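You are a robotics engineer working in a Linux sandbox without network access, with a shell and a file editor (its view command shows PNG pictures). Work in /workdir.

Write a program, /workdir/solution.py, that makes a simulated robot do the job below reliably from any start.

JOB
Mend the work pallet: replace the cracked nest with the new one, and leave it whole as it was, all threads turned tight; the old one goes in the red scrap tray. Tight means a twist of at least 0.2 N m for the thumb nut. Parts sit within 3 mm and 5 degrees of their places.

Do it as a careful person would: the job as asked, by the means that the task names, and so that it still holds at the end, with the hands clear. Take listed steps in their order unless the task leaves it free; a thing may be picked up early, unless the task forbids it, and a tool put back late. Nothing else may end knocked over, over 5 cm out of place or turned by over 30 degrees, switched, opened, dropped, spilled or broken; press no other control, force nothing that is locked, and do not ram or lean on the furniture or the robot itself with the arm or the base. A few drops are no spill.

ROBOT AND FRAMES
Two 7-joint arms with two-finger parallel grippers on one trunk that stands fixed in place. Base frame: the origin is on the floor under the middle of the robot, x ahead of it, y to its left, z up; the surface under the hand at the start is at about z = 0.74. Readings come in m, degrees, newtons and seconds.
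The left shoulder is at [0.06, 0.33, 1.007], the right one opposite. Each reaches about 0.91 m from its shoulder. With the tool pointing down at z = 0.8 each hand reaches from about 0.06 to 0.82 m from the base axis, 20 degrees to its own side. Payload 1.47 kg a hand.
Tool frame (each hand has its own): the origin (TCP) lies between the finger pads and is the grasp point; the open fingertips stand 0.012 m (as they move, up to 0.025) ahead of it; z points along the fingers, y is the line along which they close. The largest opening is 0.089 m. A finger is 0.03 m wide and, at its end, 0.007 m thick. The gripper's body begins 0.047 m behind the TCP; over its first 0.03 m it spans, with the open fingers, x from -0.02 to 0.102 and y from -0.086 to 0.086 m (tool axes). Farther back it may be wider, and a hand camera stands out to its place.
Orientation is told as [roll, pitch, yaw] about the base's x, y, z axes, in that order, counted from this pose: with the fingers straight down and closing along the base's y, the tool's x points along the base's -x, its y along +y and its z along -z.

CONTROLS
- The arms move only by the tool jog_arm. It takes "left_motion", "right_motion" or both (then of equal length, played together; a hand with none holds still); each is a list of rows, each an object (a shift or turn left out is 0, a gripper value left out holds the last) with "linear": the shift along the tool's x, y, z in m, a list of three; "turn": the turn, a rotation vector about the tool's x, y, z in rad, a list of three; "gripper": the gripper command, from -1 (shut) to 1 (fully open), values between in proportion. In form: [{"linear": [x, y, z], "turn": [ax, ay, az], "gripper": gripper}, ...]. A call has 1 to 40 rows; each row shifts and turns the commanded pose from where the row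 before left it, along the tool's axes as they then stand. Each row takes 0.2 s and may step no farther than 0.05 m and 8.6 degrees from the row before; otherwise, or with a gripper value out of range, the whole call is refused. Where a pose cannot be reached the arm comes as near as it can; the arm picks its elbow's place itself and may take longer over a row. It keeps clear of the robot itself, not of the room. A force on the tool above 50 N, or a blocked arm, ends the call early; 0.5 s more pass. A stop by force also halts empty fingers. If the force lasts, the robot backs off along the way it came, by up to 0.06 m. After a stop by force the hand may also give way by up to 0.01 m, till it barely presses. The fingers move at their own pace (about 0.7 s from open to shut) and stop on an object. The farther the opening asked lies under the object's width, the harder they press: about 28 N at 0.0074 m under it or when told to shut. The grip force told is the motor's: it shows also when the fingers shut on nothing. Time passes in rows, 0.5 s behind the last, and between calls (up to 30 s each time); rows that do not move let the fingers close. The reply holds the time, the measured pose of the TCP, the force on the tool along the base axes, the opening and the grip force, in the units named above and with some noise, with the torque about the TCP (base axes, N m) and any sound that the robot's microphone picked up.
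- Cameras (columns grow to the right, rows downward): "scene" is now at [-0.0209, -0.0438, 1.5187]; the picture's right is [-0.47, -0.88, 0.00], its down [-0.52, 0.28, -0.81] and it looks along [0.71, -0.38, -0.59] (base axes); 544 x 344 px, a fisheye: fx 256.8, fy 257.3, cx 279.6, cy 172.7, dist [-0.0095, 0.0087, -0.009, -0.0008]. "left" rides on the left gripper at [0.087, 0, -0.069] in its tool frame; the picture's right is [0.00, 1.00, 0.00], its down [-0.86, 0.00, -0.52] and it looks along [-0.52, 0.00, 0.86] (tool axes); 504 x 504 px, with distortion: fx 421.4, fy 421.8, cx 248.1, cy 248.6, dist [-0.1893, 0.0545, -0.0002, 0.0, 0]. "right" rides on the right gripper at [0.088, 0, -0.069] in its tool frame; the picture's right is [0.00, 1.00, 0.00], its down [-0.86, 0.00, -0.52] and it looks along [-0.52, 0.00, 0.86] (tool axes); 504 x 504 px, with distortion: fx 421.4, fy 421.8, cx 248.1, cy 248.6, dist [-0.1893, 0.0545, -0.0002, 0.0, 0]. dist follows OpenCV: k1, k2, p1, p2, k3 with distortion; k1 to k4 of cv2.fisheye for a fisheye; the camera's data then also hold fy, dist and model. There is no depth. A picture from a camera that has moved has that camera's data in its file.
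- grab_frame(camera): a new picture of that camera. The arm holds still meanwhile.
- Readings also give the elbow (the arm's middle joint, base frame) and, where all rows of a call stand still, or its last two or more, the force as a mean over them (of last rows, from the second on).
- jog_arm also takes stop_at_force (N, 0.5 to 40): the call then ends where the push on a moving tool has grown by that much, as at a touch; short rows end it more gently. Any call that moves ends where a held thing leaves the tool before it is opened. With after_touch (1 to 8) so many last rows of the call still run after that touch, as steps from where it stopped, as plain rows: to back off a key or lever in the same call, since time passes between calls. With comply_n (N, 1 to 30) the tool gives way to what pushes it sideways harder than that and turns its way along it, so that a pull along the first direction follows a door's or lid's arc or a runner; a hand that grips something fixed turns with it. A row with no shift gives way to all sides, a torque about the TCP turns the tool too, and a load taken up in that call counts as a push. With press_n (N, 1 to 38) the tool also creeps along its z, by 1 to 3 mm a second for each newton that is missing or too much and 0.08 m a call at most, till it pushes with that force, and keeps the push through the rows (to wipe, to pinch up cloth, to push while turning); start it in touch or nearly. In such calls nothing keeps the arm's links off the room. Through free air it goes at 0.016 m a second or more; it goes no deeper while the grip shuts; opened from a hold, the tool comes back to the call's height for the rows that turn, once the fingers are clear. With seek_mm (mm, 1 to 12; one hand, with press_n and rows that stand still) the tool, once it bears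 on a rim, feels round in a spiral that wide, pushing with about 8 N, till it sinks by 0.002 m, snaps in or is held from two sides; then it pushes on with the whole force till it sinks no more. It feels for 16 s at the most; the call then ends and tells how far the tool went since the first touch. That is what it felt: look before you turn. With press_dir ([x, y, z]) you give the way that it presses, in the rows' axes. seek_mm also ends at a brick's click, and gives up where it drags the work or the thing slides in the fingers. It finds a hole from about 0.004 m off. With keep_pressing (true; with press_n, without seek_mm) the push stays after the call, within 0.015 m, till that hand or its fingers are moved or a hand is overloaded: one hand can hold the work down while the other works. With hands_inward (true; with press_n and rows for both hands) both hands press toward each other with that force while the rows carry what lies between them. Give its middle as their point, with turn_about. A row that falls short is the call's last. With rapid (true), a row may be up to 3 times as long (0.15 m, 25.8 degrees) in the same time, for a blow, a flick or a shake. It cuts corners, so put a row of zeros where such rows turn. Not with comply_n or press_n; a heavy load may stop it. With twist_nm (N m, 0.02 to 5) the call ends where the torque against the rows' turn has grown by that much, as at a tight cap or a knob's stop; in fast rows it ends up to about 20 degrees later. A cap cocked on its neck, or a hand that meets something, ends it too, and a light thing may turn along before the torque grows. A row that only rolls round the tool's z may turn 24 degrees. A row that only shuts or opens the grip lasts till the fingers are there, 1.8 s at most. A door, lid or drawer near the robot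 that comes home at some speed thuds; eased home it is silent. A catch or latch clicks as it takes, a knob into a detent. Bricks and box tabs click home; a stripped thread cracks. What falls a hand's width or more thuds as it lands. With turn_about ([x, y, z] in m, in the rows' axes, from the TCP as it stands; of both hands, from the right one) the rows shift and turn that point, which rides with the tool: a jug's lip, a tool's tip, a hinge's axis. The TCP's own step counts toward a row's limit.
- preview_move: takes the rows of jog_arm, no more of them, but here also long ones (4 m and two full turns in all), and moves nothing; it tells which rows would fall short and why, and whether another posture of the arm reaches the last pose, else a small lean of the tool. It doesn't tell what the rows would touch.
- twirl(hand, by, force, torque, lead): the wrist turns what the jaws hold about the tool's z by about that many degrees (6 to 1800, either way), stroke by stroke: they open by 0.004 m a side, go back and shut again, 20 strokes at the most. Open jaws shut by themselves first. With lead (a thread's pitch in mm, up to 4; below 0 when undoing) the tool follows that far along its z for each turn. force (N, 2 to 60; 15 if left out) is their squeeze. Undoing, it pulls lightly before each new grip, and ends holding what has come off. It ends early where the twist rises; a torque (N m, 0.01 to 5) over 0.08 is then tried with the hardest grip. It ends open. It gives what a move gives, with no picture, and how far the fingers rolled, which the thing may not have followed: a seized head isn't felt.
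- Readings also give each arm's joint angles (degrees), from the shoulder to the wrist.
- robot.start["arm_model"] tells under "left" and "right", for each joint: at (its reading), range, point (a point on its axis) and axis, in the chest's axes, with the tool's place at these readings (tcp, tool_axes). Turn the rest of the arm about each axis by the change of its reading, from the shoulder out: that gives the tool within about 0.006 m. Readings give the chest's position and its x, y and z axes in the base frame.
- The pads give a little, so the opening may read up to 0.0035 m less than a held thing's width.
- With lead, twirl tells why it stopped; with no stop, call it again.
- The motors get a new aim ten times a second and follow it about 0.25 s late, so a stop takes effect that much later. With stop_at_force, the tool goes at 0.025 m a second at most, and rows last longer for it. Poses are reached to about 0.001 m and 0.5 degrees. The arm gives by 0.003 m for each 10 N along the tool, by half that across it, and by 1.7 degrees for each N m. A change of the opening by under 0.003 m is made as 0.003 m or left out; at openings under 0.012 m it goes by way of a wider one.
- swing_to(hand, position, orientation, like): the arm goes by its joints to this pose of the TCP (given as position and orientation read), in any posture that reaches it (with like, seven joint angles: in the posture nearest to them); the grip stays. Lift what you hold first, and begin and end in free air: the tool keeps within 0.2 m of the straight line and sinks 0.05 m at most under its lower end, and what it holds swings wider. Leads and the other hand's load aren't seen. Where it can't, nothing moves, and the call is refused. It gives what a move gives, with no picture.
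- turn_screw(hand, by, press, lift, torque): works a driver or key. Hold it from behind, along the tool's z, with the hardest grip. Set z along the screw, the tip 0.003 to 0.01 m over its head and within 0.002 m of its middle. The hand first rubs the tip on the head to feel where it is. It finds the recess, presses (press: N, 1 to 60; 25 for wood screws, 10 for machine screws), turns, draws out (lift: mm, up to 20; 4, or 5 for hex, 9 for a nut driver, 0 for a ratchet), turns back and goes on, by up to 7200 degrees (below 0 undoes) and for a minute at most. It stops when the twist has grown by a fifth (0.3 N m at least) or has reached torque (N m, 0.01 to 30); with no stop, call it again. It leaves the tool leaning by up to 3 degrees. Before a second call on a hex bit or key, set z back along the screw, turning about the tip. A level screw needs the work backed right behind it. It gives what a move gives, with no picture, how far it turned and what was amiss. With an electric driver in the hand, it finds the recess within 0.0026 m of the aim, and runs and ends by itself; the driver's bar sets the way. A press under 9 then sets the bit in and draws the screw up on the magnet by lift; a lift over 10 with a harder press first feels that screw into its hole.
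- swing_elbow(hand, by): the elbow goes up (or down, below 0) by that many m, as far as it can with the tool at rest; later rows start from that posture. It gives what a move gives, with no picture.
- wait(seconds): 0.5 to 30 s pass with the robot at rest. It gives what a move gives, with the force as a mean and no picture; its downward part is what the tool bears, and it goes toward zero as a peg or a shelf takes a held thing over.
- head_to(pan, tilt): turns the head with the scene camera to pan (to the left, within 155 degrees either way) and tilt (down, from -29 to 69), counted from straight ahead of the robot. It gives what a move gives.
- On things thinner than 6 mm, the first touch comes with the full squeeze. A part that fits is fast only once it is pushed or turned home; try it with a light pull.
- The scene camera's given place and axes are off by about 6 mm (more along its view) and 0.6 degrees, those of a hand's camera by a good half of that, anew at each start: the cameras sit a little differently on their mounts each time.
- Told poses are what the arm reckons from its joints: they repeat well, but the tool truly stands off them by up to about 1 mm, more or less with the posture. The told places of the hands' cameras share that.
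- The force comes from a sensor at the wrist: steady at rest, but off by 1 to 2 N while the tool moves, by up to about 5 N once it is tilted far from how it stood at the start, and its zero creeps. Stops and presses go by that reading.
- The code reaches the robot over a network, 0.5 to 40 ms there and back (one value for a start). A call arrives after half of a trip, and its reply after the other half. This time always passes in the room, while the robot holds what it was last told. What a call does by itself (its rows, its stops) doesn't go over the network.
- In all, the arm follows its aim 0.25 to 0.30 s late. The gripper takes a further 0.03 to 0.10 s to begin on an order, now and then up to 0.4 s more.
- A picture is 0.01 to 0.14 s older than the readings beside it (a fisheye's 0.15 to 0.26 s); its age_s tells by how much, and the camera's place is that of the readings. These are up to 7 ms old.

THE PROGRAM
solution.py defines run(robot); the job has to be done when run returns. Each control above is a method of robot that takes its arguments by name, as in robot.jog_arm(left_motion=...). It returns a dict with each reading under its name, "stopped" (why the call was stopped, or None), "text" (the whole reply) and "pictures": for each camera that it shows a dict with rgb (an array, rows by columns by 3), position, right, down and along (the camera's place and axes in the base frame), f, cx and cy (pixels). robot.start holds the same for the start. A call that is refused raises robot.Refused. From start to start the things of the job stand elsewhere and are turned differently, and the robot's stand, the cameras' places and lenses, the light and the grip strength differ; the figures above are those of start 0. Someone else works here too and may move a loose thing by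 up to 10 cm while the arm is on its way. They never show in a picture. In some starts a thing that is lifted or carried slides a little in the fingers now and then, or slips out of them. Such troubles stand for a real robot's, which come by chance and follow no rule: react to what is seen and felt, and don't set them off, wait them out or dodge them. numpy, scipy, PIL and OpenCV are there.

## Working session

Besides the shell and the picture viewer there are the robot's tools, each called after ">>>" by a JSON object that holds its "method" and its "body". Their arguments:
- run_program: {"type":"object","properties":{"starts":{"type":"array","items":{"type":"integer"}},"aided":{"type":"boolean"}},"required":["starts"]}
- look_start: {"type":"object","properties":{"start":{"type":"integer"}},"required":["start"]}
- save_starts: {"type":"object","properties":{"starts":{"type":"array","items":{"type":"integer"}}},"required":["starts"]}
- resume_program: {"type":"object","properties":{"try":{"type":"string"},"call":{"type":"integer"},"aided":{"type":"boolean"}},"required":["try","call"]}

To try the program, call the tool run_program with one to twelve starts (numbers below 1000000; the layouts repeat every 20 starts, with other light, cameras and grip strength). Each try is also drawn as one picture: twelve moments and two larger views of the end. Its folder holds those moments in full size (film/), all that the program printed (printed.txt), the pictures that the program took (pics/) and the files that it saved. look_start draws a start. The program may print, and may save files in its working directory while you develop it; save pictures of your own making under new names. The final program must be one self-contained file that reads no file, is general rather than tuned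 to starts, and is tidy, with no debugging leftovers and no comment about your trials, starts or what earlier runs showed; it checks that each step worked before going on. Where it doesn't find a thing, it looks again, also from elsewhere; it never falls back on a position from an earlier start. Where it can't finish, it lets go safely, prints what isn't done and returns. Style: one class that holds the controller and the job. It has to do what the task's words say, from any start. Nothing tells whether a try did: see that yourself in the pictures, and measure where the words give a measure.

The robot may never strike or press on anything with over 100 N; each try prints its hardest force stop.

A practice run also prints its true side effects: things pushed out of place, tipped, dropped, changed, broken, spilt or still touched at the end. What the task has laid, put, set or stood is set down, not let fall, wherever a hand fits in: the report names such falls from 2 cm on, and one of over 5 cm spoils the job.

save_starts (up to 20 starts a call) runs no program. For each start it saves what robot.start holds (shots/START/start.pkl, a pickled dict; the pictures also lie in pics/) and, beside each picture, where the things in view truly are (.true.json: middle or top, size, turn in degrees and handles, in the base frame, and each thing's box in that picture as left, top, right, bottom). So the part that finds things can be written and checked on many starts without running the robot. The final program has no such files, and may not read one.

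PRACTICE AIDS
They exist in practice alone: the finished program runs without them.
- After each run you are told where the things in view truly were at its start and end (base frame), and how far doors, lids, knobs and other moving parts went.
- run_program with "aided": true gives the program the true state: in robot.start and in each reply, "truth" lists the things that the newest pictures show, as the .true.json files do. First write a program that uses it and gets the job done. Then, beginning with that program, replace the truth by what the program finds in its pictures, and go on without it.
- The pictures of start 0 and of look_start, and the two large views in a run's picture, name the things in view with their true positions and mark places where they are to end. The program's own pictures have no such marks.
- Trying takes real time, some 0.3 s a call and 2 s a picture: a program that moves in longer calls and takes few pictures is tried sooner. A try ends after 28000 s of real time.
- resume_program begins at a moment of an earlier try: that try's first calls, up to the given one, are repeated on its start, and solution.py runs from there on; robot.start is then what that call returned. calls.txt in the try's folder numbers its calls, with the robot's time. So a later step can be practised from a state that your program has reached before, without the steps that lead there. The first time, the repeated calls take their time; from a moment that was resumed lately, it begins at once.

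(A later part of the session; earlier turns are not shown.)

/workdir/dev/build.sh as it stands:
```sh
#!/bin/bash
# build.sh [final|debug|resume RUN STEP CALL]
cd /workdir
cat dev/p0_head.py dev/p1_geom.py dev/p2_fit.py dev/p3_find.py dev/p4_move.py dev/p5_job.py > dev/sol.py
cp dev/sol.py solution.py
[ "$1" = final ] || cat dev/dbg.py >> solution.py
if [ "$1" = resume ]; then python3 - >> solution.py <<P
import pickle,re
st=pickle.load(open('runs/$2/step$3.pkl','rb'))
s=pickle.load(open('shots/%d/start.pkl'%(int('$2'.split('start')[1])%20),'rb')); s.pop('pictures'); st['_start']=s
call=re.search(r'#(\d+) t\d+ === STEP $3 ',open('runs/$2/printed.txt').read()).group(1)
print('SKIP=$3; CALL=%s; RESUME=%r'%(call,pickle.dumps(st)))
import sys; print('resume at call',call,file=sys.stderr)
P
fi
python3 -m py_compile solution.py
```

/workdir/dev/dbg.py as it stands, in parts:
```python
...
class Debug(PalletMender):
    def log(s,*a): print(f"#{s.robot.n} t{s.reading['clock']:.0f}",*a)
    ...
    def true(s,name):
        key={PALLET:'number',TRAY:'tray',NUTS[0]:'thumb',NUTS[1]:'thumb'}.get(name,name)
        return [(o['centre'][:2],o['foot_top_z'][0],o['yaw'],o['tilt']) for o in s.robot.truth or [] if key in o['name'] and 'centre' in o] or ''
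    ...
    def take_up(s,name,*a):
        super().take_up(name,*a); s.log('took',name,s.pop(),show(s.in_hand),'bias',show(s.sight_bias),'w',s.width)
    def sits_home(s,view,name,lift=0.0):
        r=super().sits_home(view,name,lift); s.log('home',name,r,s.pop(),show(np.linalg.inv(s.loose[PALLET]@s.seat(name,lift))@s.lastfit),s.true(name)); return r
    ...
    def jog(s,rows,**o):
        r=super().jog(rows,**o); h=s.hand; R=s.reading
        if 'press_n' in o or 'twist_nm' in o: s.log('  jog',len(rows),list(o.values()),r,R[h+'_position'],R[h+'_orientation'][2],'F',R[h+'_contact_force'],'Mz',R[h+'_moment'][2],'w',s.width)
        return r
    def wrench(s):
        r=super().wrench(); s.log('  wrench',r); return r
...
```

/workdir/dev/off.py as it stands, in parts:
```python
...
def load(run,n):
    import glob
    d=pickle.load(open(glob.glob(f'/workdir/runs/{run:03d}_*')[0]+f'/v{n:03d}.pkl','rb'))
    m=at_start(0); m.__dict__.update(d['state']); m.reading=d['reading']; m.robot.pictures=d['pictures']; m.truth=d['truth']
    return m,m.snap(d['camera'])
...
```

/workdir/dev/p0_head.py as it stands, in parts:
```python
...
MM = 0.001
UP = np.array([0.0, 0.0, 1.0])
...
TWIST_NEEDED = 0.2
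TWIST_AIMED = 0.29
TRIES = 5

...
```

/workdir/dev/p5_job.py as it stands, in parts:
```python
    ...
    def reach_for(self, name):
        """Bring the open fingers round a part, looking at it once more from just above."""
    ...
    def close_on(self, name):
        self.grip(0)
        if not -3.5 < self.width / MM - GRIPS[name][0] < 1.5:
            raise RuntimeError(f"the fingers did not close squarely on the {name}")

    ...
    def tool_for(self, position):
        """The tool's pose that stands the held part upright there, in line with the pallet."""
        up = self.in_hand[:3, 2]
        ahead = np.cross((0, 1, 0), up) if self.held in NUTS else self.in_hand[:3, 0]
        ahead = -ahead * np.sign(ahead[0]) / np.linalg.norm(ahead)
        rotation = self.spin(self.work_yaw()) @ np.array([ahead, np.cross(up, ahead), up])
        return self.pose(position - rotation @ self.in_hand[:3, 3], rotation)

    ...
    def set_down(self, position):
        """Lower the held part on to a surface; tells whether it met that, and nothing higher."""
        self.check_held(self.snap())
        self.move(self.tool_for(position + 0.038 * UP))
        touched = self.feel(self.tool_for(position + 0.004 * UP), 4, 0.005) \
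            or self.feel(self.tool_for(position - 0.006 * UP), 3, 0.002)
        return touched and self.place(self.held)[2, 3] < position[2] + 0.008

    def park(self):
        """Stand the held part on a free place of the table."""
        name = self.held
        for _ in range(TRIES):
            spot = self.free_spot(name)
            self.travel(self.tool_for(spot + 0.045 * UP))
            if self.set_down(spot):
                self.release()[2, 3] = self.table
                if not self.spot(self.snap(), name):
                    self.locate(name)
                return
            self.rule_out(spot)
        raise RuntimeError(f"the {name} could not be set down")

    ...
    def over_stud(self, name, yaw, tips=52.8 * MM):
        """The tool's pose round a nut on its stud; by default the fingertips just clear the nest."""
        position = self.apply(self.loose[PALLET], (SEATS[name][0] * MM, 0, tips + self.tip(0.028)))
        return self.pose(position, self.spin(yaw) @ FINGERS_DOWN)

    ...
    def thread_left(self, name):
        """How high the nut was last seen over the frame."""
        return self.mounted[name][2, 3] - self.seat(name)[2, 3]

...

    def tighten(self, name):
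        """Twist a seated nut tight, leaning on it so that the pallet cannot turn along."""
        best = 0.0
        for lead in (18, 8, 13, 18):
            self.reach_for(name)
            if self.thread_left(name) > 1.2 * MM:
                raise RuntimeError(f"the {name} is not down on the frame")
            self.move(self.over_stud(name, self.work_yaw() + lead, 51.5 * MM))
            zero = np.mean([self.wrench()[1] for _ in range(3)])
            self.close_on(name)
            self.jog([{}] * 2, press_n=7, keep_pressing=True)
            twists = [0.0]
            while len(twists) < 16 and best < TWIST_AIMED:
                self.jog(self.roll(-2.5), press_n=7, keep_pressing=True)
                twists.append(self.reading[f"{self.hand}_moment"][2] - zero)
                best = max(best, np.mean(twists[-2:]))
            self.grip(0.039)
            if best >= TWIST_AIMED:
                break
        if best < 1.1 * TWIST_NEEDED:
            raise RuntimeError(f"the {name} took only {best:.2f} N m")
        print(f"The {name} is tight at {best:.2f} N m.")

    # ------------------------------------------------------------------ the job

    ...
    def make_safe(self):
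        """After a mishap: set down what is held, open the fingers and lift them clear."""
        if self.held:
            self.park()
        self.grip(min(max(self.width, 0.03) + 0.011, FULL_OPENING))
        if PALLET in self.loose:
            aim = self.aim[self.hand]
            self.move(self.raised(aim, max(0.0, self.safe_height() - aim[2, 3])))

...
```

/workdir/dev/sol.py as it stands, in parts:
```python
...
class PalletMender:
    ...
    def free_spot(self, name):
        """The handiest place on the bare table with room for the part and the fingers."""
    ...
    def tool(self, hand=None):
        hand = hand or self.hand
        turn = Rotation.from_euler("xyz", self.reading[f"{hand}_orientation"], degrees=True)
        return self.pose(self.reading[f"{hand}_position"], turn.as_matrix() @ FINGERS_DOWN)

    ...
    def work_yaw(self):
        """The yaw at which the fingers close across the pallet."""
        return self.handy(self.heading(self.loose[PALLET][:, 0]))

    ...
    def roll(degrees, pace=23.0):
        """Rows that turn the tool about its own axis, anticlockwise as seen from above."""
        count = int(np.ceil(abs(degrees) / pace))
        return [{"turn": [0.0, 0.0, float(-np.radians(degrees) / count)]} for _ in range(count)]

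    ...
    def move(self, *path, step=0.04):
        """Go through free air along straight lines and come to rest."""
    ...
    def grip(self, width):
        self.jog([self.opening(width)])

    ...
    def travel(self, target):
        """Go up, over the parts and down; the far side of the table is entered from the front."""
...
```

```bash
cd /workdir && python3 - <<'P'
p='dev/p5_job.py'; s=open(p).read()
a=s.index("    def tighten"); b=s.index("    # ------------------------------------------------------------------ the job")
s=s[:a]+'''    def twist_home(self, name):
        """Twist a seated nut in small steps, leaning on it so that the pallet cannot turn along.

        Gives the highest twist that lasted over three steps.
        """
        start = self.over_stud(name, self.work_yaw() + 25)
        self.move(start)
        zero = self.wrench()[1]
        self.close_on(name)
        press = float(np.clip(0.36 * self.reading[f"{self.hand}_finger_force"], 6, 11))
        self.jog([{}] * 2, press_n=press, keep_pressing=True)
        twists, best = [0.0, 0.0], 0.0
        for _ in range(26):
            self.jog(self.roll(-2), press_n=press, keep_pressing=True)
            twists.append(self.reading[f"{self.hand}_moment"][2] - zero)
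            best = max(best, np.mean(twists[-3:]))
            slipping = best > TWIST_NEEDED and np.mean(twists[-3:]) < best - 0.07
            if best >= TWIST_LIMIT or slipping or self.tool()[2, 3] < start[2, 3] - 0.008:
                break
        self.grip(0.036)
        return best

    def tighten(self, name):
        best = 0.0
        for _ in range(3):
            self.reach_for(name)
            if self.thread_left(name) > 1.2 * MM:
                raise RuntimeError(f"the {name} is not down on the frame")
            best = max(best, self.twist_home(name))
            if best >= TWIST_AIMED:
                break
        if best < TWIST_NEEDED:
            raise RuntimeError(f"the {name} took only {best:.2f} N m")
        print(f"The {name} is tight at {best:.2f} N m.")

'''+s[b:]
s=s.replace('''        if self.held:
            self.park()
        self.grip(''','''        if self.held:
            self.park()
        self.grip(''')
s=s.replace('''        name = self.held
        for _ in range(TRIES):
            spot = self.free_spot(name)
            self.travel(self.tool_for(spot + 0.045 * UP))
            if self.set_down(spot):
''','''        name = self.held
        for left in range(2, -1, -1):
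            spot = self.free_spot(name)
            self.travel(self.tool_for(spot + 0.045 * UP))
            if self.set_down(spot) or not left:
''')
open(p,'w').write(s)
p='dev/p0_head.py'; s=open(p).read()
s=s.replace("TWIST_AIMED = 0.29\n","TWIST_AIMED = 0.27\nTWIST_LIMIT = 0.32\n")
open(p,'w').write(s)
p='dev/dbg.py'; s=open(p).read()
s=s.replace("""        if 'press_n' in o or 'twist_nm' in o: s.log(""","""        if o.get('keep_pressing'): s.__dict__.setdefault('tw',[]).append(round(R[h+'_moment'][2]*100)); s.__dict__.setdefault('zs',[]).append(R[h+'_position'][2]); s.ff=R[h+'_finger_force']
        elif 'press_n' in o or 'twist_nm' in o: s.log(""")
s=s.replace("""    def wrench(s):""","""    def twist_home(s,name):
        s.tw=[]; s.zs=[]; r=super().twist_home(name); s.log('twist',round(r,3),s.tw,'sunk',round((s.zs[0]-s.zs[-1])*1000,1),'grip',s.ff); return r
    def wrench(s):""")
s=s.replace("'w',s.width)\n    def sits","'w',s.width,s.reading[s.hand+'_finger_force'])\n    def sits")
open(p,'w').write(s)
P
dev/build.sh debug
```

```text
(no output)
```

>>> {"method": "run_program", "body": {"starts": [0,1,2,3], "aided": true}}

```text
start 0: the program ran to its end; ended at 652 s after 355 calls; force stops 0; side effects: none; picture: runs/015_start0/film.png
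truly, at the start (base frame, m): number four pallet middle [0.484, -0.024, 0.763], turned -112.0 degrees; new nest middle [0.665, 0.176, 0.755], turned -10.0 degrees; clamp frame middle [0.484, -0.024, 0.77], turned -112.0 degrees; thumb nut middle [0.504, 0.026, 0.787], turned -112.0 degrees; thumb nut middle [0.464, -0.074, 0.787], turned -112.0 degrees; cracked nest middle [0.484, -0.024, 0.775], turned -112.0 degrees; red scrap tray top [0.51, -0.28, 0.744], turned -90.0 degrees; red scrap tray middle [0.51, -0.28, 0.755], turned -90.0 degrees
truly, at the end (base frame, m): number four pallet middle [0.495, -0.024, 0.763], turned -112.0 degrees; new nest middle [0.495, -0.025, 0.775], turned 68.0 degrees; clamp frame middle [0.495, -0.025, 0.77], turned -112.0 degrees; thumb nut middle [0.515, 0.025, 0.787], turned -118.0 degrees; thumb nut middle [0.474, -0.074, 0.787], turned -114.0 degrees; cracked nest middle [0.514, -0.278, 0.759], turned -109.0 degrees; red scrap tray top [0.51, -0.28, 0.744], turned -90.0 degrees; red scrap tray middle [0.51, -0.28, 0.755], turned -90.0 degrees
0.96] [493.2, -24.1, 739.5][0.0, 0.0, 69.5] [([0.493, -0.023], 0.74, -111.0, 0)]
#299 t529 spot second thumb nut True [0.96] [54.2, -0.1, 41.3][0.0, 0.0, -0.0] [([0.511, 0.027], 0.781, -89.0, 0), ([0.474, -0.074], 0.775, -112.0, 0)]
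#303 t538   jog 13 [4, 0.15] False [0.5126, 0.0271, 0.8179] -40.0 F [-1.9, 2.7, 4.3] Mz 0.03 w 0.0273
#315 t593 spot pallet True [0.93] [493.4, -24.7, 739.5][0.0, 0.0, 69.3] [([0.493, -0.024], 0.74, -111.0, 0)]
#315 t593 spot second thumb nut True [0.93] [54.3, -0.1, 36.2][0.0, 0.0, 0.0] [([0.512, 0.027], 0.776, -87.0, 0), ([0.474, -0.074], 0.775, -112.0, 0)]
#319 t604   jog 26 [0.11] False [0.5124, 0.0254, 0.8171] -40.2 F [-0.2, 1.4, -0.5] Mz 0.0 w 0.0273
#321 t614   jog 26 [0.11] False [0.5122, 0.025, 0.8164] -40.2 F [-0.1, -2.3, -0.3] Mz 0.0 w 0.0273
  #323 jog_arm stopped in row 3 (left hand): the torque grew by the amount asked; the commanded pose is now the measured one {}
#323 t619   jog 26 [0.11] True [0.5122, 0.025, 0.8165] 127.6 F [-0.1, -0.1, -0.4] Mz -0.07 w 0.0273
#326 t622 spot pallet True [0.93] [493.3, -24.9, 739.5][0.0, 0.0, 69.2] [([0.493, -0.024], 0.74, -111.0, 0)]
#326 t622 spot second thumb nut True [0.9] [54.1, -0.1, 35.5][0.0, 0.0, 0.0] [([0.512, 0.026], 0.775, -98.0, 0), ([0.474, -0.075], 0.775, -113.0, 0)]
#330 t627   wrench (-0.14, 0.02)
#349 t642 twist 0.31 [0, 15, 13, 17, 19, 20, 25, 31, 31, 34, 32, 33, 27, 32, 26, 22, 21] sunk 2.1 grip 27.7
The second thumb nut is tight at 0.31 N m.
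#349 t642 === STEP 9 inspect () cpu 8.9
#351 t645 spot pallet True [0.74, 0.7, 0.16, 0.37, 0.14] [496.2, -25.4, 739.5][0.0, 0.0, 67.9] [([0.495, -0.024], 0.74, -112.0, 0)]
#351 t645 home new nest True [0.93] [-0.3, 0.3, 1.5][-0.8, -0.2, 0.1] [([0.495, -0.025], 0.76, 68.0, 0)]
#351 t645 spot pallet True [0.79] [496.2, -25.4, 739.5][0.0, 0.0, 68.0] [([0.495, -0.024], 0.74, -112.0, 0)]
#351 t645 home clamp frame True [0.95] [-0.1, 0.5, 1.2][-1.0, -0.4, 0.0] [([0.495, -0.025], 0.765, -112.0, 0)]
#351 t645 spot pallet True [0.8] [496.2, -25.4, 739.5][0.0, 0.0, 68.0] [([0.495, -0.024], 0.74, -112.0, 0)]
#351 t645 home first thumb nut True [0.96] [-0.4, 0.3, 0.3][0.0, 0.0, -0.0] [([0.515, 0.025], 0.775, -118.0, 0), ([0.474, -0.074], 0.775, -114.0, 0)]
#351 t645 spot pallet True [0.78] [496.2, -25.4, 739.5][0.0, 0.0, 68.0] [([0.495, -0.024], 0.74, -112.0, 0)]
#351 t645 home second thumb nut True [0.93] [0.3, 0.2, 0.5][0.0, 0.0, -0.0] [([0.515, 0.025], 0.775, -118.0, 0), ([0.474, -0.074], 0.775, -114.0, 0)]
The pallet is mended.

start 1: the program ran to its end; ended at 600 s after 342 calls; force stops 0; side effects: none; picture: runs/015_start1/film.png
truly, at the start (base frame, m): number four pallet middle [0.407, -0.056, 0.763], turned -101.0 degrees; new nest middle [0.334, 0.229, 0.755], turned 27.0 degrees; clamp frame middle [0.407, -0.056, 0.77], turned -101.0 degrees; thumb nut middle [0.417, -0.003, 0.787], turned -101.0 degrees; thumb nut middle [0.397, -0.109, 0.787], turned -101.0 degrees; cracked nest middle [0.407, -0.056, 0.775], turned -101.0 degrees; red scrap tray top [0.51, -0.23, 0.744], turned -90.0 degrees; red scrap tray middle [0.51, -0.23, 0.755], turned -90.0 degrees; pallet leaflet middle [0.656, 0.091, 0.873], turned -110.0 degrees
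truly, at the end (base frame, m): number four pallet middle [0.413, -0.077, 0.763], turned -106.0 degrees; new nest middle [0.413, -0.077, 0.775], turned -106.0 degrees; clamp frame middle [0.414, -0.078, 0.77], turned -106.0 degrees; thumb nut middle [0.428, -0.025, 0.793], turned -76.0 degrees; thumb nut middle [0.399, -0.129, 0.787], turned -98.0 degrees; cracked nest middle [0.513, -0.231, 0.759], turned -100.0 degrees; red scrap tray top [0.51, -0.23, 0.744], turned -90.0 degrees; red scrap tray middle [0.51, -0.23, 0.755], turned -90.0 degrees
d thumb nut True [0.94] [54.1, 0.1, 41.3][0.0, 0.0, -0.0] [([0.43, -0.016], 0.781, -75.0, 0), ([0.403, -0.121], 0.775, -97.0, 0)]
  #312 jog_arm None {'right hand out of reach, approached as far as the arm can': 'row 9 (row 9: joint 3, 7 at its end (1 is at the shoulder); short by 0.002 m and 4.0 degrees)'}
#313 t552   jog 13 [4, 0.15] False [0.4291, -0.0144, 0.8022] -144.4 F [1.3, 2.3, 0.8] Mz 0.08 w 0.036
  #314 jog_arm None {'right hand out of reach, approached as far as the arm can': 'row 12 (row 12: joint 3, 7 at its end (1 is at the shoulder); short by 0.001 m and 5.0 degrees)'}
Mishap: the fingers lost the second thumb nut while turning it.
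#318 t559 spot pallet True [0.96] [416.2, -71.4, 740.4][0.0, 0.0, 74.8] [([0.416, -0.071], 0.74, -105.0, 0)]
#321 t563 spot pallet True [1.0] [415.7, -71.6, 740.4][0.0, 0.0, 74.8] [([0.416, -0.071], 0.74, -105.0, 0)]
#321 t563 spot second thumb nut True [0.97] [54.1, 0.1, 41.1][0.0, 0.0, 0.0] [([0.43, -0.019], 0.781, -76.0, 0), ([0.402, -0.123], 0.775, -97.0, 0)]
  #324 jog_arm None {'right hand out of reach, approached as far as the arm can': 'row 9 (row 9: joint 3, 7 at its end (1 is at the shoulder); short by 0.002 m and 4.0 degrees)'}
#325 t571   jog 13 [4, 0.15] False [0.429, -0.017, 0.8017] -144.4 F [1.7, 2.8, 0.1] Mz 0.09 w 0.036
  #326 jog_arm None {'right hand out of reach, approached as far as the arm can': 'row 12 (row 12: joint 3, 7 at its end (1 is at the shoulder); short by 0.001 m and 5.0 degrees)'}
Mishap: the fingers lost the second thumb nut while turning it.
#330 t578 spot pallet True [0.89] [414.9, -74.4, 740.4][0.0, 0.0, 74.4] [([0.414, -0.074], 0.74, -105.0, 0)]
#333 t582 spot pallet True [0.99] [414.7, -74.9, 740.4][0.0, 0.0, 74.4] [([0.414, -0.074], 0.74, -105.0, 0)]
#333 t582 spot second thumb nut True [0.93] [54.1, 0.1, 41.2][0.0, 0.0, -0.0] [([0.429, -0.022], 0.781, -76.0, 0), ([0.4, -0.126], 0.775, -98.0, 0)]
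  #336 jog_arm None {'right hand out of reach, approached as far as the arm can': 'row 9 (row 9: joint 3, 7 at its end (1 is at the shoulder); short by 0.002 m and 4.0 degrees)'}
#337 t590   jog 13 [4, 0.15] False [0.4275, -0.0202, 0.8039] -144.3 F [0.8, 2.0, 0.9] Mz 0.07 w 0.036
  #338 jog_arm None {'right hand out of reach, approached as far as the arm can': 'row 12 (row 12: joint 3, 7 at its end (1 is at the shoulder); short by 0.001 m and 6.0 degrees)'}
Mishap: the fingers lost the second thumb nut while turning it.
Not done: screw the second thumb nut tight; check the pallet

start 2: the program ran to its end; ended at 608 s after 325 calls; force stops 0; side effects: none; picture: runs/015_start2/film.png
truly, at the start (base frame, m): number four pallet middle [0.455, 0.112, 0.763], turned -99.0 degrees; new nest middle [0.317, 0.356, 0.755], turned -54.0 degrees; clamp frame middle [0.455, 0.112, 0.77], turned -99.0 degrees; thumb nut middle [0.463, 0.166, 0.787], turned -99.0 degrees; thumb nut middle [0.446, 0.059, 0.787], turned -99.0 degrees; cracked nest middle [0.455, 0.112, 0.775], turned -99.0 degrees; red scrap tray top [0.46, -0.18, 0.744], turned -90.0 degrees; red scrap tray middle [0.46, -0.18, 0.755], turned -90.0 degrees; pallet leaflet middle [0.685, -0.058, 0.873], turned -80.0 degrees
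truly, at the end (base frame, m): number four pallet middle [0.455, 0.118, 0.763], turned -98.0 degrees; new nest middle [0.455, 0.118, 0.775], turned -99.0 degrees; clamp frame middle [0.455, 0.117, 0.77], turned -99.0 degrees; thumb nut middle [0.463, 0.172, 0.787], turned -101.0 degrees; thumb nut middle [0.447, 0.065, 0.787], turned -89.0 degrees; cracked nest middle [0.462, -0.179, 0.759], turned -98.0 degrees; red scrap tray top [0.46, -0.18, 0.744], turned -90.0 degrees; red scrap tray middle [0.46, -0.18, 0.755], turned -90.0 degrees
, 0.063], 0.775, -84.0, 0)]
#271 t485 spot pallet True [0.93] [457.2, 117.3, 739.9][0.0, 0.0, 86.2] [([0.457, 0.117], 0.74, -94.0, 0)]
#271 t485 spot second thumb nut True [0.93] [54.3, -0.2, 41.2][0.0, 0.0, -0.0] [([0.461, 0.171], 0.781, -70.0, 0), ([0.454, 0.063], 0.775, -84.0, 0)]
#275 t493   jog 13 [4, 0.15] False [0.4615, 0.1712, 0.8173] -40.0 F [1.9, 0.2, 4.5] Mz -0.01 w 0.0279
#287 t548 spot pallet True [0.94] [455.1, 118.4, 739.9][0.0, 0.0, 84.6] [([0.455, 0.117], 0.74, -95.0, 0)]
#287 t548 spot second thumb nut True [0.87] [54.4, -0.2, 36.2][0.0, 0.0, -0.0] [([0.46, 0.171], 0.776, -70.0, 0), ([0.45, 0.064], 0.775, -86.0, 0)]
#291 t560   jog 26 [0.11] False [0.4602, 0.1719, 0.8165] -39.7 F [0.1, -0.8, -1.3] Mz -0.02 w 0.0279
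#293 t571   jog 26 [0.11] False [0.4599, 0.1733, 0.8177] -39.7 F [-0.9, 2.3, 4.2] Mz 0.05 w 0.0279
  #295 jog_arm stopped in row 3 (left hand): the torque grew by the amount asked; the commanded pose is now the measured one {}
#295 t577   jog 26 [0.11] True [0.4601, 0.1725, 0.8167] 128.3 F [0.7, 0.6, 0.9] Mz -0.1 w 0.0279
#298 t580 spot pallet True [0.94] [455.3, 119.2, 739.9][0.0, 0.0, 84.4] [([0.455, 0.118], 0.74, -96.0, 0)]
#298 t580 spot second thumb nut True [0.91] [54.3, -0.2, 35.2][0.0, 0.0, 0.0] [([0.461, 0.172], 0.775, -82.0, 0), ([0.45, 0.065], 0.775, -86.0, 0)]
#302 t585   wrench (0.75, -0.02)
#319 t599 twist 0.31 [1, 10, 12, 14, 20, 22, 25, 29, 29, 29, 27, 26, 23, 20, 19] sunk 1.3 grip 28.1
The second thumb nut is tight at 0.31 N m.
#319 t599 === STEP 9 inspect () cpu 7.1
#321 t602 spot pallet True [0.96] [454.4, 119.1, 739.9][0.0, 0.0, 81.6] [([0.455, 0.118], 0.74, -98.0, 0)]
#321 t602 home new nest True [0.97] [-0.1, 0.1, 0.6][-0.3, -0.5, 0.1] [([0.455, 0.118], 0.76, -99.0, 0)]
#321 t602 spot pallet True [0.98] [454.4, 119.0, 739.9][0.0, 0.0, 81.6] [([0.455, 0.118], 0.74, -98.0, 0)]
#321 t602 home clamp frame True [0.95] [-0.9, 0.0, -0.1][-0.1, -0.5, 0.1] [([0.455, 0.117], 0.765, -99.0, 0)]
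#321 t602 spot pallet True [0.98] [454.4, 119.0, 739.9][0.0, 0.0, 81.6] [([0.455, 0.118], 0.74, -98.0, 0)]
#321 t602 home first thumb nut True [0.96] [-0.3, -0.0, -0.1][0.0, 0.0, 0.0] [([0.463, 0.172], 0.775, -101.0, 0), ([0.447, 0.065], 0.775, -89.0, 0)]
#321 t602 spot pallet True [0.98] [454.4, 119.0, 739.9][0.0, 0.0, 81.6] [([0.455, 0.118], 0.74, -98.0, 0)]
#321 t602 home second thumb nut True [0.92] [0.1, -0.0, 0.1][0.0, 0.0, 0.0] [([0.463, 0.172], 0.775, -101.0, 0), ([0.447, 0.065], 0.775, -89.0, 0)]
The pallet is mended.

start 3: the program ran to its end; ended at 666 s after 352 calls; force stops 0; side effects: none; picture: runs/015_start3/film.png
truly, at the start (base frame, m): number four pallet middle [0.526, -0.07, 0.763], turned -74.0 degrees; new nest middle [0.377, -0.06, 0.755], turned -54.0 degrees; clamp frame middle [0.526, -0.07, 0.77], turned -74.0 degrees; thumb nut middle [0.511, -0.018, 0.787], turned -74.0 degrees; thumb nut middle [0.541, -0.122, 0.787], turned -74.0 degrees; cracked nest middle [0.526, -0.07, 0.775], turned -74.0 degrees; red scrap tray top [0.51, -0.28, 0.744], turned -90.0 degrees; red scrap tray middle [0.51, -0.28, 0.755], turned -90.0 degrees; pallet leaflet middle [0.77, -0.058, 0.873], turned -108.0 degrees
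truly, at the end (base frame, m): number four pallet middle [0.526, -0.076, 0.763], turned -81.0 degrees; new nest middle [0.526, -0.076, 0.775], turned -81.0 degrees; clamp frame middle [0.526, -0.076, 0.77], turned -81.0 degrees; thumb nut middle [0.518, -0.022, 0.787], turned -72.0 degrees; thumb nut middle [0.534, -0.129, 0.787], turned -88.0 degrees; cracked nest middle [0.514, -0.281, 0.759], turned -72.0 degrees; red scrap tray top [0.51, -0.28, 0.744], turned -90.0 degrees; red scrap tray middle [0.51, -0.28, 0.755], turned -90.0 degrees
293 t530 spot second thumb nut True [0.9] [54.2, 0.0, 41.1][0.0, 0.0, -0.0] [([0.518, -0.02], 0.781, -42.0, 0), ([0.543, -0.125], 0.775, -84.0, 0)]
#297 t540   jog 13 [4, 0.15] False [0.5186, -0.0188, 0.8171] -139.9 F [-0.4, 0.8, 4.5] Mz 0.02 w 0.0276
#308 t588 spot pallet True [0.92] [526.5, -74.3, 739.8][0.0, 0.0, 99.7] [([0.527, -0.074], 0.74, -81.0, 0)]
#308 t588 spot second thumb nut True [0.94] [54.4, 0.0, 36.6][0.0, 0.0, -0.0] [([0.518, -0.021], 0.776, 144.0, 0), ([0.535, -0.128], 0.775, -88.0, 0)]
#312 t601   jog 26 [0.11] False [0.517, -0.022, 0.816] -140.0 F [0.0, -1.3, -0.9] Mz -0.01 w 0.0272
#314 t612   jog 26 [0.11] False [0.5167, -0.0213, 0.817] -139.9 F [-2.4, 0.2, 0.5] Mz -0.01 w 0.0272
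#316 t622   jog 26 [0.11] False [0.5173, -0.0217, 0.8165] -139.6 F [0.4, -0.5, 0.9] Mz -0.03 w 0.0272
  #318 jog_arm stopped in row 4 (right hand): the torque grew by the amount asked; the commanded pose is now the measured one {}
#318 t628   jog 26 [0.11] True [0.5174, -0.0219, 0.8167] 19.9 F [-0.5, -0.2, 0.3] Mz -0.11 w 0.0268
#321 t633 spot pallet True [0.97] [525.7, -77.0, 739.8][0.0, 0.0, 99.9] [([0.526, -0.076], 0.74, -81.0, 0)]
#321 t633 spot second thumb nut True [0.91] [54.3, 0.0, 35.2][0.0, 0.0, -0.0] [([0.517, -0.023], 0.775, -55.0, 0), ([0.535, -0.13], 0.775, -88.0, 0)]
#325 t638   wrench (0.21, 0.0)
#346 t656 twist 0.34 [0, 16, 12, 18, 19, 16, 14, 13, 9, 2, 3, 14, 19, 24, 25, 18, 33, 35, 34] sunk 2.9 grip 27.6
The second thumb nut is tight at 0.34 N m.
#346 t656 === STEP 9 inspect () cpu 9.6
#348 t659 spot pallet True [0.94] [525.5, -75.8, 739.8][0.0, 0.0, 99.2] [([0.526, -0.076], 0.74, -81.0, 0)]
#348 t659 home new nest True [0.95] [-0.4, -0.0, 0.4][-0.5, -0.2, 0.1] [([0.526, -0.076], 0.76, -81.0, 0)]
#348 t659 spot pallet True [0.95] [525.5, -75.8, 739.8][0.0, 0.0, 99.2] [([0.526, -0.076], 0.74, -81.0, 0)]
#348 t659 home clamp frame True [0.93] [-0.3, -0.2, 0.1][-1.0, -0.3, 0.1] [([0.526, -0.076], 0.765, -81.0, 0)]
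#348 t659 spot pallet True [0.95] [525.5, -75.8, 739.8][0.0, 0.0, 99.2] [([0.526, -0.076], 0.74, -81.0, 0)]
#348 t659 home first thumb nut True [0.97] [-0.3, 0.1, -0.2][0.0, 0.0, -0.0] [([0.518, -0.022], 0.775, -72.0, 0), ([0.534, -0.129], 0.775, -88.0, 0)]
#348 t659 spot pallet True [0.95] [525.5, -75.8, 739.8][0.0, 0.0, 99.2] [([0.526, -0.076], 0.74, -81.0, 0)]
#348 t659 home second thumb nut True [0.95] [0.2, 0.1, -0.1][0.0, 0.0, -0.0] [([0.518, -0.022], 0.775, -72.0, 0), ([0.534, -0.129], 0.775, -88.0, 0)]
The pallet is mended.
```

```bash
cd /workdir; for i in 0 1 2 3; do echo == $i; grep -E "Mishap|False \[0\.[0-9]{1,2}[],]|twist|reach|calibrated|STEP" runs/015_start$i/printed.txt | grep -v "jog 13\|jog 26\|jog 6" | cut -c1-190 | head -n 32; done
```

```text
== 0
#0 t0 === STEP 0 survey () cpu 0.4
#19 t27 calibrated left [-3.3, 2.2, -4.3][-0.1, 0.4, -0.1] 0.7394777777777778 [0.89] [484.6, -24.0, 739.5][0.0, 0.0, 68.1]
#19 t27 === STEP 1 take_off ('first thumb nut',) cpu 1.5
#60 t135 === STEP 2 take_off ('second thumb nut',) cpu 2.1
#101 t244 === STEP 3 take_off ('clamp frame',) cpu 2.7
#117 t262 === STEP 4 scrap ('cracked nest',) cpu 3.5
#134 t287 calibrated right [0.6, 6.9, 2.1][0.1, 0.1, 0.1] 0.7399777777777777 [0.97] [482.7, -21.1, 740.0][0.0, 0.0, 70.7]
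#153 t312 === STEP 5 put_on ('new nest',) cpu 5.5
#175 t344 === STEP 6 put_on ('clamp frame',) cpu 6.6
#190 t361 === STEP 7 screw_on ('first thumb nut',) cpu 7.0
#254 t487 twist 0.2 [5, 10, 10, 13, 14, 13, 13, 19, 22, 19, 17, 14, 14, 11] sunk 1.7 grip 27.9
#278 t508 twist 0.297 [-2, 1, 15, 21, 27, 31, 32, 29, 24, 31, 31, 30, 27, 25, 18] sunk 2.6 grip 28.3
#278 t508 === STEP 8 screw_on ('second thumb nut',) cpu 8.0
#349 t642 twist 0.31 [0, 15, 13, 17, 19, 20, 25, 31, 31, 34, 32, 33, 27, 32, 26, 22, 21] sunk 2.1 grip 27.7
#349 t642 === STEP 9 inspect () cpu 8.9
== 1
#0 t0 === STEP 0 survey () cpu 0.3
#19 t25 calibrated left [0.3, -0.2, -3.9][-0.2, 0.6, -0.1] 0.74 [0.89] [407.2, -57.2, 740.0][0.0, 0.0, 79.8]
#19 t25 === STEP 1 take_off ('first thumb nut',) cpu 1.5
#60 t130 === STEP 2 take_off ('second thumb nut',) cpu 2.0
#101 t237 === STEP 3 take_off ('clamp frame',) cpu 2.6
#117 t254 === STEP 4 scrap ('cracked nest',) cpu 3.0
#134 t278 calibrated right [-1.0, -1.2, -1.4][-0.1, 0.6, -0.1] 0.7404000000000001 [0.98] [408.5, -59.5, 740.4][0.0, 0.0, 79.9]
#153 t301 === STEP 5 put_on ('new nest',) cpu 4.7
#171 t324 === STEP 6 put_on ('clamp frame',) cpu 5.3
#187 t341 === STEP 7 screw_on ('first thumb nut',) cpu 5.7
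#264 t485 twist 0.31 [9, 15, 19, 21, 21, 20, 16, 18, 15, 10, 3, 10, 19, 22, 23, 28, 32, 35, 35, 31, 25, 32, 25, 28, 21] sunk 4.5 grip 27.9
#264 t485 === STEP 8 screw_on ('second thumb nut',) cpu 6.5
  #288 jog_arm None {'right hand out of reach, approached as far as the arm can': 'row 9 (row 9: joint 3, 7 at its end (1 is at the shoulder); short by 0.002 m and 4.0 degrees)'}
  #290 jog_arm None {'right hand out of reach, approached as far as the arm can': 'row 12 (row 12: joint 3, 7 at its end (1 is at the shoulder); short by 0.002 m and 4.0 degrees)'}
Mishap: the fingers lost the second thumb nut while turning it.
  #300 jog_arm None {'right hand out of reach, approached as far as the arm can': 'row 9 (row 9: joint 3, 7 at its end (1 is at the shoulder); short by 0.002 m and 4.0 degrees)'}
  #302 jog_arm None {'right hand out of reach, approached as far as the arm can': 'row 11 (row 11: joint 3, 7 at its end (1 is at the shoulder); short by 0.002 m and 4.0 degrees)'}
Mishap: the fingers lost the second thumb nut while turning it.
  #312 jog_arm None {'right hand out of reach, approached as far as the arm can': 'row 9 (row 9: joint 3, 7 at its end (1 is at the shoulder); short by 0.002 m and 4.0 degrees)'}
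  #314 jog_arm None {'right hand out of reach, approached as far as the arm can': 'row 12 (row 12: joint 3, 7 at its end (1 is at the shoulder); short by 0.001 m and 5.0 degrees)'}
Mishap: the fingers lost the second thumb nut while turning it.
  #324 jog_arm None {'right hand out of reach, approached as far as the arm can': 'row 9 (row 9: joint 3, 7 at its end (1 is at the shoulder); short by 0.002 m and 4.0 degrees)'}
  #326 jog_arm None {'right hand out of reach, approached as far as the arm can': 'row 12 (row 12: joint 3, 7 at its end (1 is at the shoulder); short by 0.001 m and 5.0 degrees)'}
Mishap: the fingers lost the second thumb nut while turning it.
  #336 jog_arm None {'right hand out of reach, approached as far as the arm can': 'row 9 (row 9: joint 3, 7 at its end (1 is at the shoulder); short by 0.002 m and 4.0 degrees)'}
  #338 jog_arm None {'right hand out of reach, approached as far as the arm can': 'row 12 (row 12: joint 3, 7 at its end (1 is at the shoulder); short by 0.001 m and 6.0 degrees)'}
Mishap: the fingers lost the second thumb nut while turning it.
== 2
#0 t0 === STEP 0 survey () cpu 0.3
#19 t26 calibrated left [3.2, 3.9, -5.6][0.0, 0.4, 0.2] 0.7398777777777777 [0.92] [454.2, 113.0, 739.9][0.0, 0.0, 80.7]
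#19 t26 === STEP 1 take_off ('first thumb nut',) cpu 1.5
#60 t132 === STEP 2 take_off ('second thumb nut',) cpu 2.0
#101 t239 === STEP 3 take_off ('clamp frame',) cpu 2.6
#117 t257 === STEP 4 scrap ('cracked nest',) cpu 3.0
  #118 jog_arm None {'left hand out of reach, approached as far as the arm can': 'row 9 (row 9: joint 1 at its end (1 is at the shoulder); short by 0.025 m and 8.0 degrees)'}
Mishap: the left hand did not get to [ 0.431 -0.188  0.895].
#141 t288 === STEP 5 put_on ('new nest',) cpu 4.2
#159 t310 === STEP 6 put_on ('clamp frame',) cpu 4.8
#175 t328 === STEP 7 screw_on ('first thumb nut',) cpu 5.2
#251 t466 twist 0.3 [-3, 9, 8, 12, 11, 9, 1, 3, 10, 16, 16, 17, 23, 23, 23, 24, 21, 27, 30, 30, 27, 21, 23, 20] sunk 3.2 grip 28.1
#251 t466 === STEP 8 screw_on ('second thumb nut',) cpu 6.1
#319 t599 twist 0.31 [1, 10, 12, 14, 20, 22, 25, 29, 29, 29, 27, 26, 23, 20, 19] sunk 1.3 grip 28.1
#319 t599 === STEP 9 inspect () cpu 7.1
== 3
#0 t0 === STEP 0 survey () cpu 0.3
#19 t27 calibrated left [-2.4, 0.1, 2.8][0.1, 0.1, 0.1] 0.7402000000000001 [0.99] [526.7, -71.3, 740.2][0.0, 0.0, 106.2]
#19 t27 === STEP 1 take_off ('first thumb nut',) cpu 1.8
#60 t138 === STEP 2 take_off ('second thumb nut',) cpu 2.4
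#101 t245 === STEP 3 take_off ('clamp frame',) cpu 3.0
#117 t264 === STEP 4 scrap ('cracked nest',) cpu 3.4
#134 t291 calibrated right [1.5, 0.1, 6.8][-0.3, 0.3, -0.6] 0.7398 [0.82] [524.4, -71.5, 739.8][0.0, 0.0, 107.8]
#153 t313 === STEP 5 put_on ('new nest',) cpu 5.2
#173 t337 === STEP 6 put_on ('clamp frame',) cpu 5.9
#188 t356 === STEP 7 screw_on ('first thumb nut',) cpu 7.0
#253 t486 twist 0.33 [1, 11, 12, 13, 16, 18, 23, 25, 26, 30, 29, 27, 29, 32, 38] sunk 0.9 grip 28.1
#253 t486 === STEP 8 screw_on ('second thumb nut',) cpu 7.9
#263 t496 spot pallet False [0.26, 0.17, 0.17, 0.1, 0.22] [523.4, -74.1, 739.8][0.0, 0.0, 109.3] [([0.529, -0.072], 0.74, -76.0, 0)]
Mishap: the pallet is not seen under the second thumb nut.
#346 t656 twist 0.34 [0, 16, 12, 18, 19, 16, 14, 13, 9, 2, 3, 14, 19, 24, 25, 18, 33, 35, 34] sunk 2.9 grip 27.6
#346 t656 === STEP 9 inspect () cpu 9.6
```

```bash
cd /workdir; cat > dev/joints.py <<'P'
import pickle,glob,sys,numpy as np
for f in sorted(glob.glob(f'/workdir/runs/{sys.argv[1]}/v*.pkl')):
    d=pickle.load(open(f,'rb')); h=d['state']['hand']; r=d['reading']
    p=[(o['centre'][:2],o['yaw']) for o in d['truth'] or [] if 'number' in o['name'] and 'centre' in o]
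    print(f[-7:-4],h[0],np.round(r[h+'_position'],2),round(r[h+'_orientation'][2]),np.round(r[h+'_joint angles']).astype(int),np.round(r[h+'_elbow'],2),p)
P
python3 dev/joints.py 015_start1; python3 -c "
import pickle
s=pickle.load(open('shots/1/start.pkl','rb')); print(s['arm_model']['left']['range'],s['arm_model']['right']['range'])"
```

```text
004 l [0.34 0.44 1.05] 0 [  44  -54  -41  132  -32   94 -165] [-0.07  0.5   1.21] [([0.407, -0.056], -101.0)]
007 l [ 0.37 -0.05  0.89] 0 [  72   10  -22  119    4   53 -133] [0.11 0.24 1.29] [([0.407, -0.056], -101.0)]
009 l [ 0.39 -0.05  0.86] -30 [  70   15  -22  117    8   49 -167] [0.12 0.22 1.28] [([0.407, -0.056], -101.0)]
011 l [ 0.36 -0.08  0.92] 20 [  76   10  -24  114    5   56 -111] [0.11 0.24 1.29] [([0.407, -0.056], -101.0)]
013 l [ 0.41 -0.07  0.85] 70 [ 78  22 -31 113  15  49 -71] [0.12 0.19 1.26] [([0.407, -0.056], -101.0)]
015 l [ 0.42 -0.08  0.86] 120 [ 84  25 -40 108  20  54 -25] [0.11 0.17 1.26] [([0.407, -0.056], -101.0)]
022 l [ 0.4  -0.11  0.84] 80 [ 79  28 -30 106  18  50 -60] [0.12 0.16 1.25] [([0.407, -0.056], -101.0)]
044 l [ 0.4  -0.11  0.84] 80 [ 78  27 -28 106  15  51 -58] [0.12 0.16 1.25] [([0.407, -0.057], -100.0)]
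051 l [ 0.4  -0.11  0.82] 90 [ 79  30 -30 106  20  49 -51] [0.12 0.15 1.24] [([0.408, -0.057], -100.0)]
054 l [0.31 0.07 0.82] 80 [ 80  -6 -35 149  -5  36 -50] [0.09 0.32 1.3 ] [([0.408, -0.057], -100.0)]
060 l [0.31 0.07 0.81] 80 [ 80  -4 -34 150  -3  33 -52] [0.09 0.31 1.3 ] [([0.408, -0.057], -100.0)]
063 l [ 0.42 -0.    0.84] 80 [ 74  16 -32 122  12  44 -65] [0.12 0.22 1.28] [([0.408, -0.057], -100.0)]
085 l [ 0.42 -0.01  0.84] 80 [ 48  14  -5 122   2  44 -58] [0.14 0.24 1.28] [([0.408, -0.059], -100.0)]
092 l [ 0.42 -0.01  0.82] 91 [ 52  16 -10 123   4  41 -49] [0.15 0.23 1.27] [([0.408, -0.059], -100.0)]
095 l [0.4  0.1  0.82] 81 [ 46   3 -12 141   2  36 -67] [0.11 0.29 1.3 ] [([0.408, -0.059], -100.0)]
101 l [0.4  0.1  0.81] 80 [ 45   4 -11 141   2  35 -68] [0.12 0.29 1.3 ] [([0.408, -0.059], -100.0)]
104 l [ 0.41 -0.06  0.83] 81 [ 52  20  -4 115   2  44 -52] [0.16 0.21 1.26] [([0.408, -0.059], -100.0)]
108 l [ 0.41 -0.06  0.79] 81 [ 51  24  -3 116   2  39 -52] [0.17 0.2  1.25] [([0.408, -0.059], -100.0)]
111 l [ 0.3  -0.04  0.81] 81 [ 56   9   1 135   0  36 -42] [0.12 0.25 1.29] [([0.408, -0.059], -100.0)]
117 l [ 0.3  -0.04  0.8 ] 80 [ 60  10  -3 135   1  34 -44] [0.11 0.24 1.29] [([0.408, -0.059], -100.0)]
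122 r [ 0.37 -0.06  0.9 ] 0 [  92   -8  -50  135   -8   50 -132] [ 0.1  -0.34  1.3 ] [([0.408, -0.059], -100.0)]
124 r [ 0.4  -0.07  0.86] 30 [  92    0  -55  135    1   45 -173] [ 0.1 -0.3  1.3] [([0.408, -0.059], -100.0)]
126 r [ 0.37 -0.04  0.92] -20 [  93   -9  -49  132   -9   54 -110] [ 0.1  -0.34  1.3 ] [([0.408, -0.059], -100.0)]
128 r [ 0.41 -0.05  0.85] -70 [ 87   9 -49 132  10  44 -79] [ 0.1  -0.25  1.29] [([0.408, -0.059], -100.0)]
130 r [ 0.42 -0.05  0.86] -120 [ 94  10 -56 128  12  47 -30] [ 0.1  -0.25  1.29] [([0.408, -0.059], -100.0)]
136 r [ 0.49 -0.23  0.9 ] 0 [  70   -2  -56  131   -2   50 -165] [ 0.11 -0.33  1.3 ] [([0.408, -0.059], -100.0)]
139 r [ 0.41 -0.06  0.83] -100 [ 87  11 -50 133  13  40 -52] [ 0.1  -0.24  1.29] [([0.408, -0.059], -100.0)]
143 r [ 0.41 -0.06  0.8 ] -100 [ 86  17 -47 134  21  36 -57] [ 0.11 -0.22  1.28] [([0.408, -0.059], -100.0)]
146 r [ 0.51 -0.23  0.83] -99 [ 65  17 -54 129  20  42 -83] [ 0.15 -0.24  1.28] [([0.408, -0.059], -100.0)]
147 r [ 0.51 -0.23  0.83] -99 [ 65  17 -54 129  20  42 -83] [ 0.15 -0.24  1.28] [([0.408, -0.059], -100.0)]
153 r [ 0.51 -0.23  0.82] -100 [ 63  19 -52 129  24  40 -85] [ 0.15 -0.24  1.27] [([0.408, -0.059], -100.0)]
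156 r [0.34 0.24 0.83] 30 [  75   41  -15   84   12   57 -153] [ 0.13 -0.11  1.2 ] [([0.408, -0.059], -100.0)]
158 r [0.33 0.23 0.83] 27 [  76   39  -15   87   12   56 -150] [ 0.13 -0.12  1.2 ] [([0.408, -0.059], -100.0)]
162 r [0.33 0.23 0.78] 27 [  74   44  -13   88   12   50 -150] [ 0.14 -0.1   1.18] [([0.408, -0.059], -100.0)]
165 r [ 0.41 -0.06  0.83] -100 [ 89  11 -52 134  13  40 -52] [ 0.1  -0.24  1.29] [([0.408, -0.059], -100.0)]
171 r [ 0.41 -0.06  0.83] -100 [ 87  10 -49 134  14  40 -53] [ 0.1  -0.25  1.29] [([0.41, -0.059], -100.0)]
174 r [ 0.3  -0.04  0.83] -99 [ 95  -5 -45 146  -6  37 -26] [ 0.1  -0.31  1.3 ] [([0.41, -0.059], -100.0)]
178 r [ 0.3  -0.04  0.76] -100 [ 96  11 -43 148  17  25 -42] [ 0.09 -0.23  1.29] [([0.41, -0.059], -100.0)]
181 r [ 0.41 -0.06  0.82] -100 [ 90  13 -52 134  16  39 -54] [ 0.1  -0.23  1.29] [([0.41, -0.059], -100.0)]
187 r [ 0.41 -0.06  0.82] -100 [ 88  12 -51 133  15  40 -54] [ 0.1  -0.24  1.29] [([0.411, -0.06], -100.0)]
190 r [0.31 0.07 0.83] -100 [100  16 -44 127  17  42 -35] [ 0.07 -0.21  1.28] [([0.411, -0.06], -100.0)]
194 r [0.31 0.07 0.78] -100 [ 95  24 -37 127  25  36 -41] [ 0.08 -0.17  1.26] [([0.411, -0.06], -100.0)]
197 r [ 0.4  -0.11  0.83] -100 [ 87   1 -55 141   1  39 -49] [ 0.11 -0.3   1.3 ] [([0.411, -0.06], -100.0)]
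202 r [ 0.4  -0.11  0.85] -100 [ 92  -4 -59 140  -4  42 -45] [ 0.11 -0.32  1.3 ] [([0.411, -0.06], -99.0)]
205 r [ 0.4  -0.11  0.84] -100 [ 92  -2 -59 141  -3  40 -46] [ 0.1  -0.31  1.3 ] [([0.411, -0.06], -99.0)]
220 r [ 0.4  -0.11  0.84] -99 [-22   0  54 141   1  39 -49] [ 0.1 -0.3  1.3] [([0.411, -0.061], -99.0)]
233 r [ 0.4  -0.11  0.84] -99 [-63   1  96 141  -1  40 -48] [ 0.11 -0.3   1.3 ] [([0.411, -0.063], -99.0)]
267 r [0.4  0.1  0.84] -100 [-85 -35 130 106  32  55 -50] [ 0.08 -0.13  1.23] [([0.418, -0.062], -103.0)]
271 r [0.4  0.1  0.78] -99 [-88 -41 134 107  38  49 -54] [ 0.09 -0.11  1.21] [([0.418, -0.062], -103.0)]
274 r [ 0.42 -0.01  0.85] -99 [-82 -23 120 122  27  49 -58] [ 0.09 -0.19  1.27] [([0.418, -0.062], -103.0)]
276 r [ 0.43 -0.01  0.85] -104 [-83 -24 121 122  28  48 -55] [ 0.09 -0.18  1.26] [([0.418, -0.062], -103.0)]
282 r [ 0.43 -0.01  0.85] -104 [-82 -24 119 121  28  50 -56] [ 0.08 -0.18  1.26] [([0.419, -0.062], -104.0)]
285 r [ 0.43 -0.01  0.84] -104 [-83 -26 120 121  29  49 -57] [ 0.09 -0.18  1.26] [([0.419, -0.062], -104.0)]
294 r [ 0.38 -0.06  0.9 ] 0 [-112    5  152  134   -3   50 -138] [ 0.09 -0.32  1.3 ] [([0.418, -0.065], -104.0)]
297 r [ 0.43 -0.01  0.84] -105 [-105  -16  144  122   13   45  -44] [ 0.12 -0.22  1.28] [([0.418, -0.065], -104.0)]
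306 r [ 0.38 -0.07  0.9 ] 0 [-112    6  152  135   -3   50 -138] [ 0.09 -0.32  1.3 ] [([0.416, -0.068], -105.0)]
309 r [ 0.43 -0.02  0.84] -105 [-104  -16  143  123   13   46  -44] [ 0.12 -0.22  1.28] [([0.416, -0.068], -105.0)]
318 r [ 0.38 -0.07  0.9 ] 0 [-112    6  151  135   -4   50 -138] [ 0.09 -0.33  1.3 ] [([0.416, -0.071], -105.0)]
321 r [ 0.43 -0.02  0.84] -105 [-105  -15  144  123   13   46  -44] [ 0.12 -0.22  1.28] [([0.416, -0.071], -105.0)]
330 r [ 0.38 -0.07  0.9 ] 0 [-114    6  153  136   -4   50 -138] [ 0.09 -0.33  1.3 ] [([0.414, -0.074], -105.0)]
333 r [ 0.43 -0.02  0.84] -106 [-106  -14  144  124   12   45  -43] [ 0.12 -0.23  1.28] [([0.414, -0.074], -105.0)]
[[-175.0, 175.0], [-116.0, 118.0], [-175.0, 175.0], [-3.0, 181.0], [-175.0, 175.0], [-95.0, 178.0], [-175.0, 175.0]] [[-175.0, 175.0], [-116.0, 118.0], [-175.0, 175.0], [-3.0, 181.0], [-175.0, 175.0], [-95.0, 178.0], [-175.0, 175.0]]
```

```bash
cd /workdir; python3 - <<'P'
import json,numpy as np
for i in range(20):
    T=[o for o in json.load(open(f'shots/{i}/pics/000_scene.true.json'))['things'] if 'centre' in o]
    L=[o for o in T if o['name']=='pallet leaflet']
    if not L: print(i,'-'); continue
    L=L[0]; a=np.radians(L['yaw']+90); n=np.array([np.cos(a),np.sin(a)]); t=np.array([-n[1],n[0]]); c=np.array(L['centre'][:2]); foot=c-n*0.0965
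    def dist(p,z):
        d=-(p-foot)@n+z*np.tan(np.radians(27)); s=max(abs((p-foot)@t)-0.21,0); return np.hypot(max(d,0),s) if s else d
    out=[round(dist(np.array(o['centre'][:2]),0.12)-0.11,3) for o in T if o['name']=='thumb nut']
    N=[o for o in T if o['name']=='new nest'][0]; R=[o for o in T if o['name']=='red scrap tray'][0]
    print(i,'nuts',out,'nest foot dist',round(dist(np.array(N['centre'][:2]),0),3),'tray',round(dist(np.array(R['centre'][:2]),0),3))
P
```

```text
0 -
1 nuts [np.float64(0.047), np.float64(0.045)] nest foot dist 0.253 tray 0.142
2 nuts [np.float64(0.043), np.float64(0.07)] nest foot dist 0.326 tray 0.146
3 nuts [np.float64(0.113), np.float64(0.053)] nest foot dist 0.277 tray 0.116
4 nuts [np.float64(0.072), np.float64(0.15)] nest foot dist 0.166 tray 0.096
5 -
6 nuts [np.float64(0.199), np.float64(0.209)] nest foot dist 0.11 tray 0.189
7 nuts [np.float64(0.164), np.float64(0.132)] nest foot dist 0.133 tray 0.107
8 nuts [np.float64(0.204), np.float64(0.212)] nest foot dist 0.144 tray 0.156
9 nuts [np.float64(0.145), np.float64(0.161)] nest foot dist 0.07 tray 0.192
10 nuts [np.float64(0.063), np.float64(0.088)] nest foot dist 0.158 tray 0.186
11 nuts [np.float64(0.121), np.float64(0.195)] nest foot dist 0.146 tray 0.236
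12 nuts [np.float64(0.198), np.float64(0.16)] nest foot dist 0.232 tray 0.155
13 nuts [np.float64(0.139), np.float64(0.141)] nest foot dist 0.206 tray 0.131
14 nuts [np.float64(0.212), np.float64(0.185)] nest foot dist 0.184 tray 0.183
15 nuts [np.float64(0.104), np.float64(0.194)] nest foot dist 0.224 tray 0.239
16 nuts [np.float64(0.211), np.float64(0.23)] nest foot dist 0.143 tray 0.128
17 nuts [np.float64(0.161), np.float64(0.16)] nest foot dist 0.131 tray 0.167
18 nuts [np.float64(0.138), np.float64(0.194)] nest foot dist 0.109 tray 0.163
19 nuts [np.float64(0.126), np.float64(0.188)] nest foot dist 0.07 tray 0.105
```

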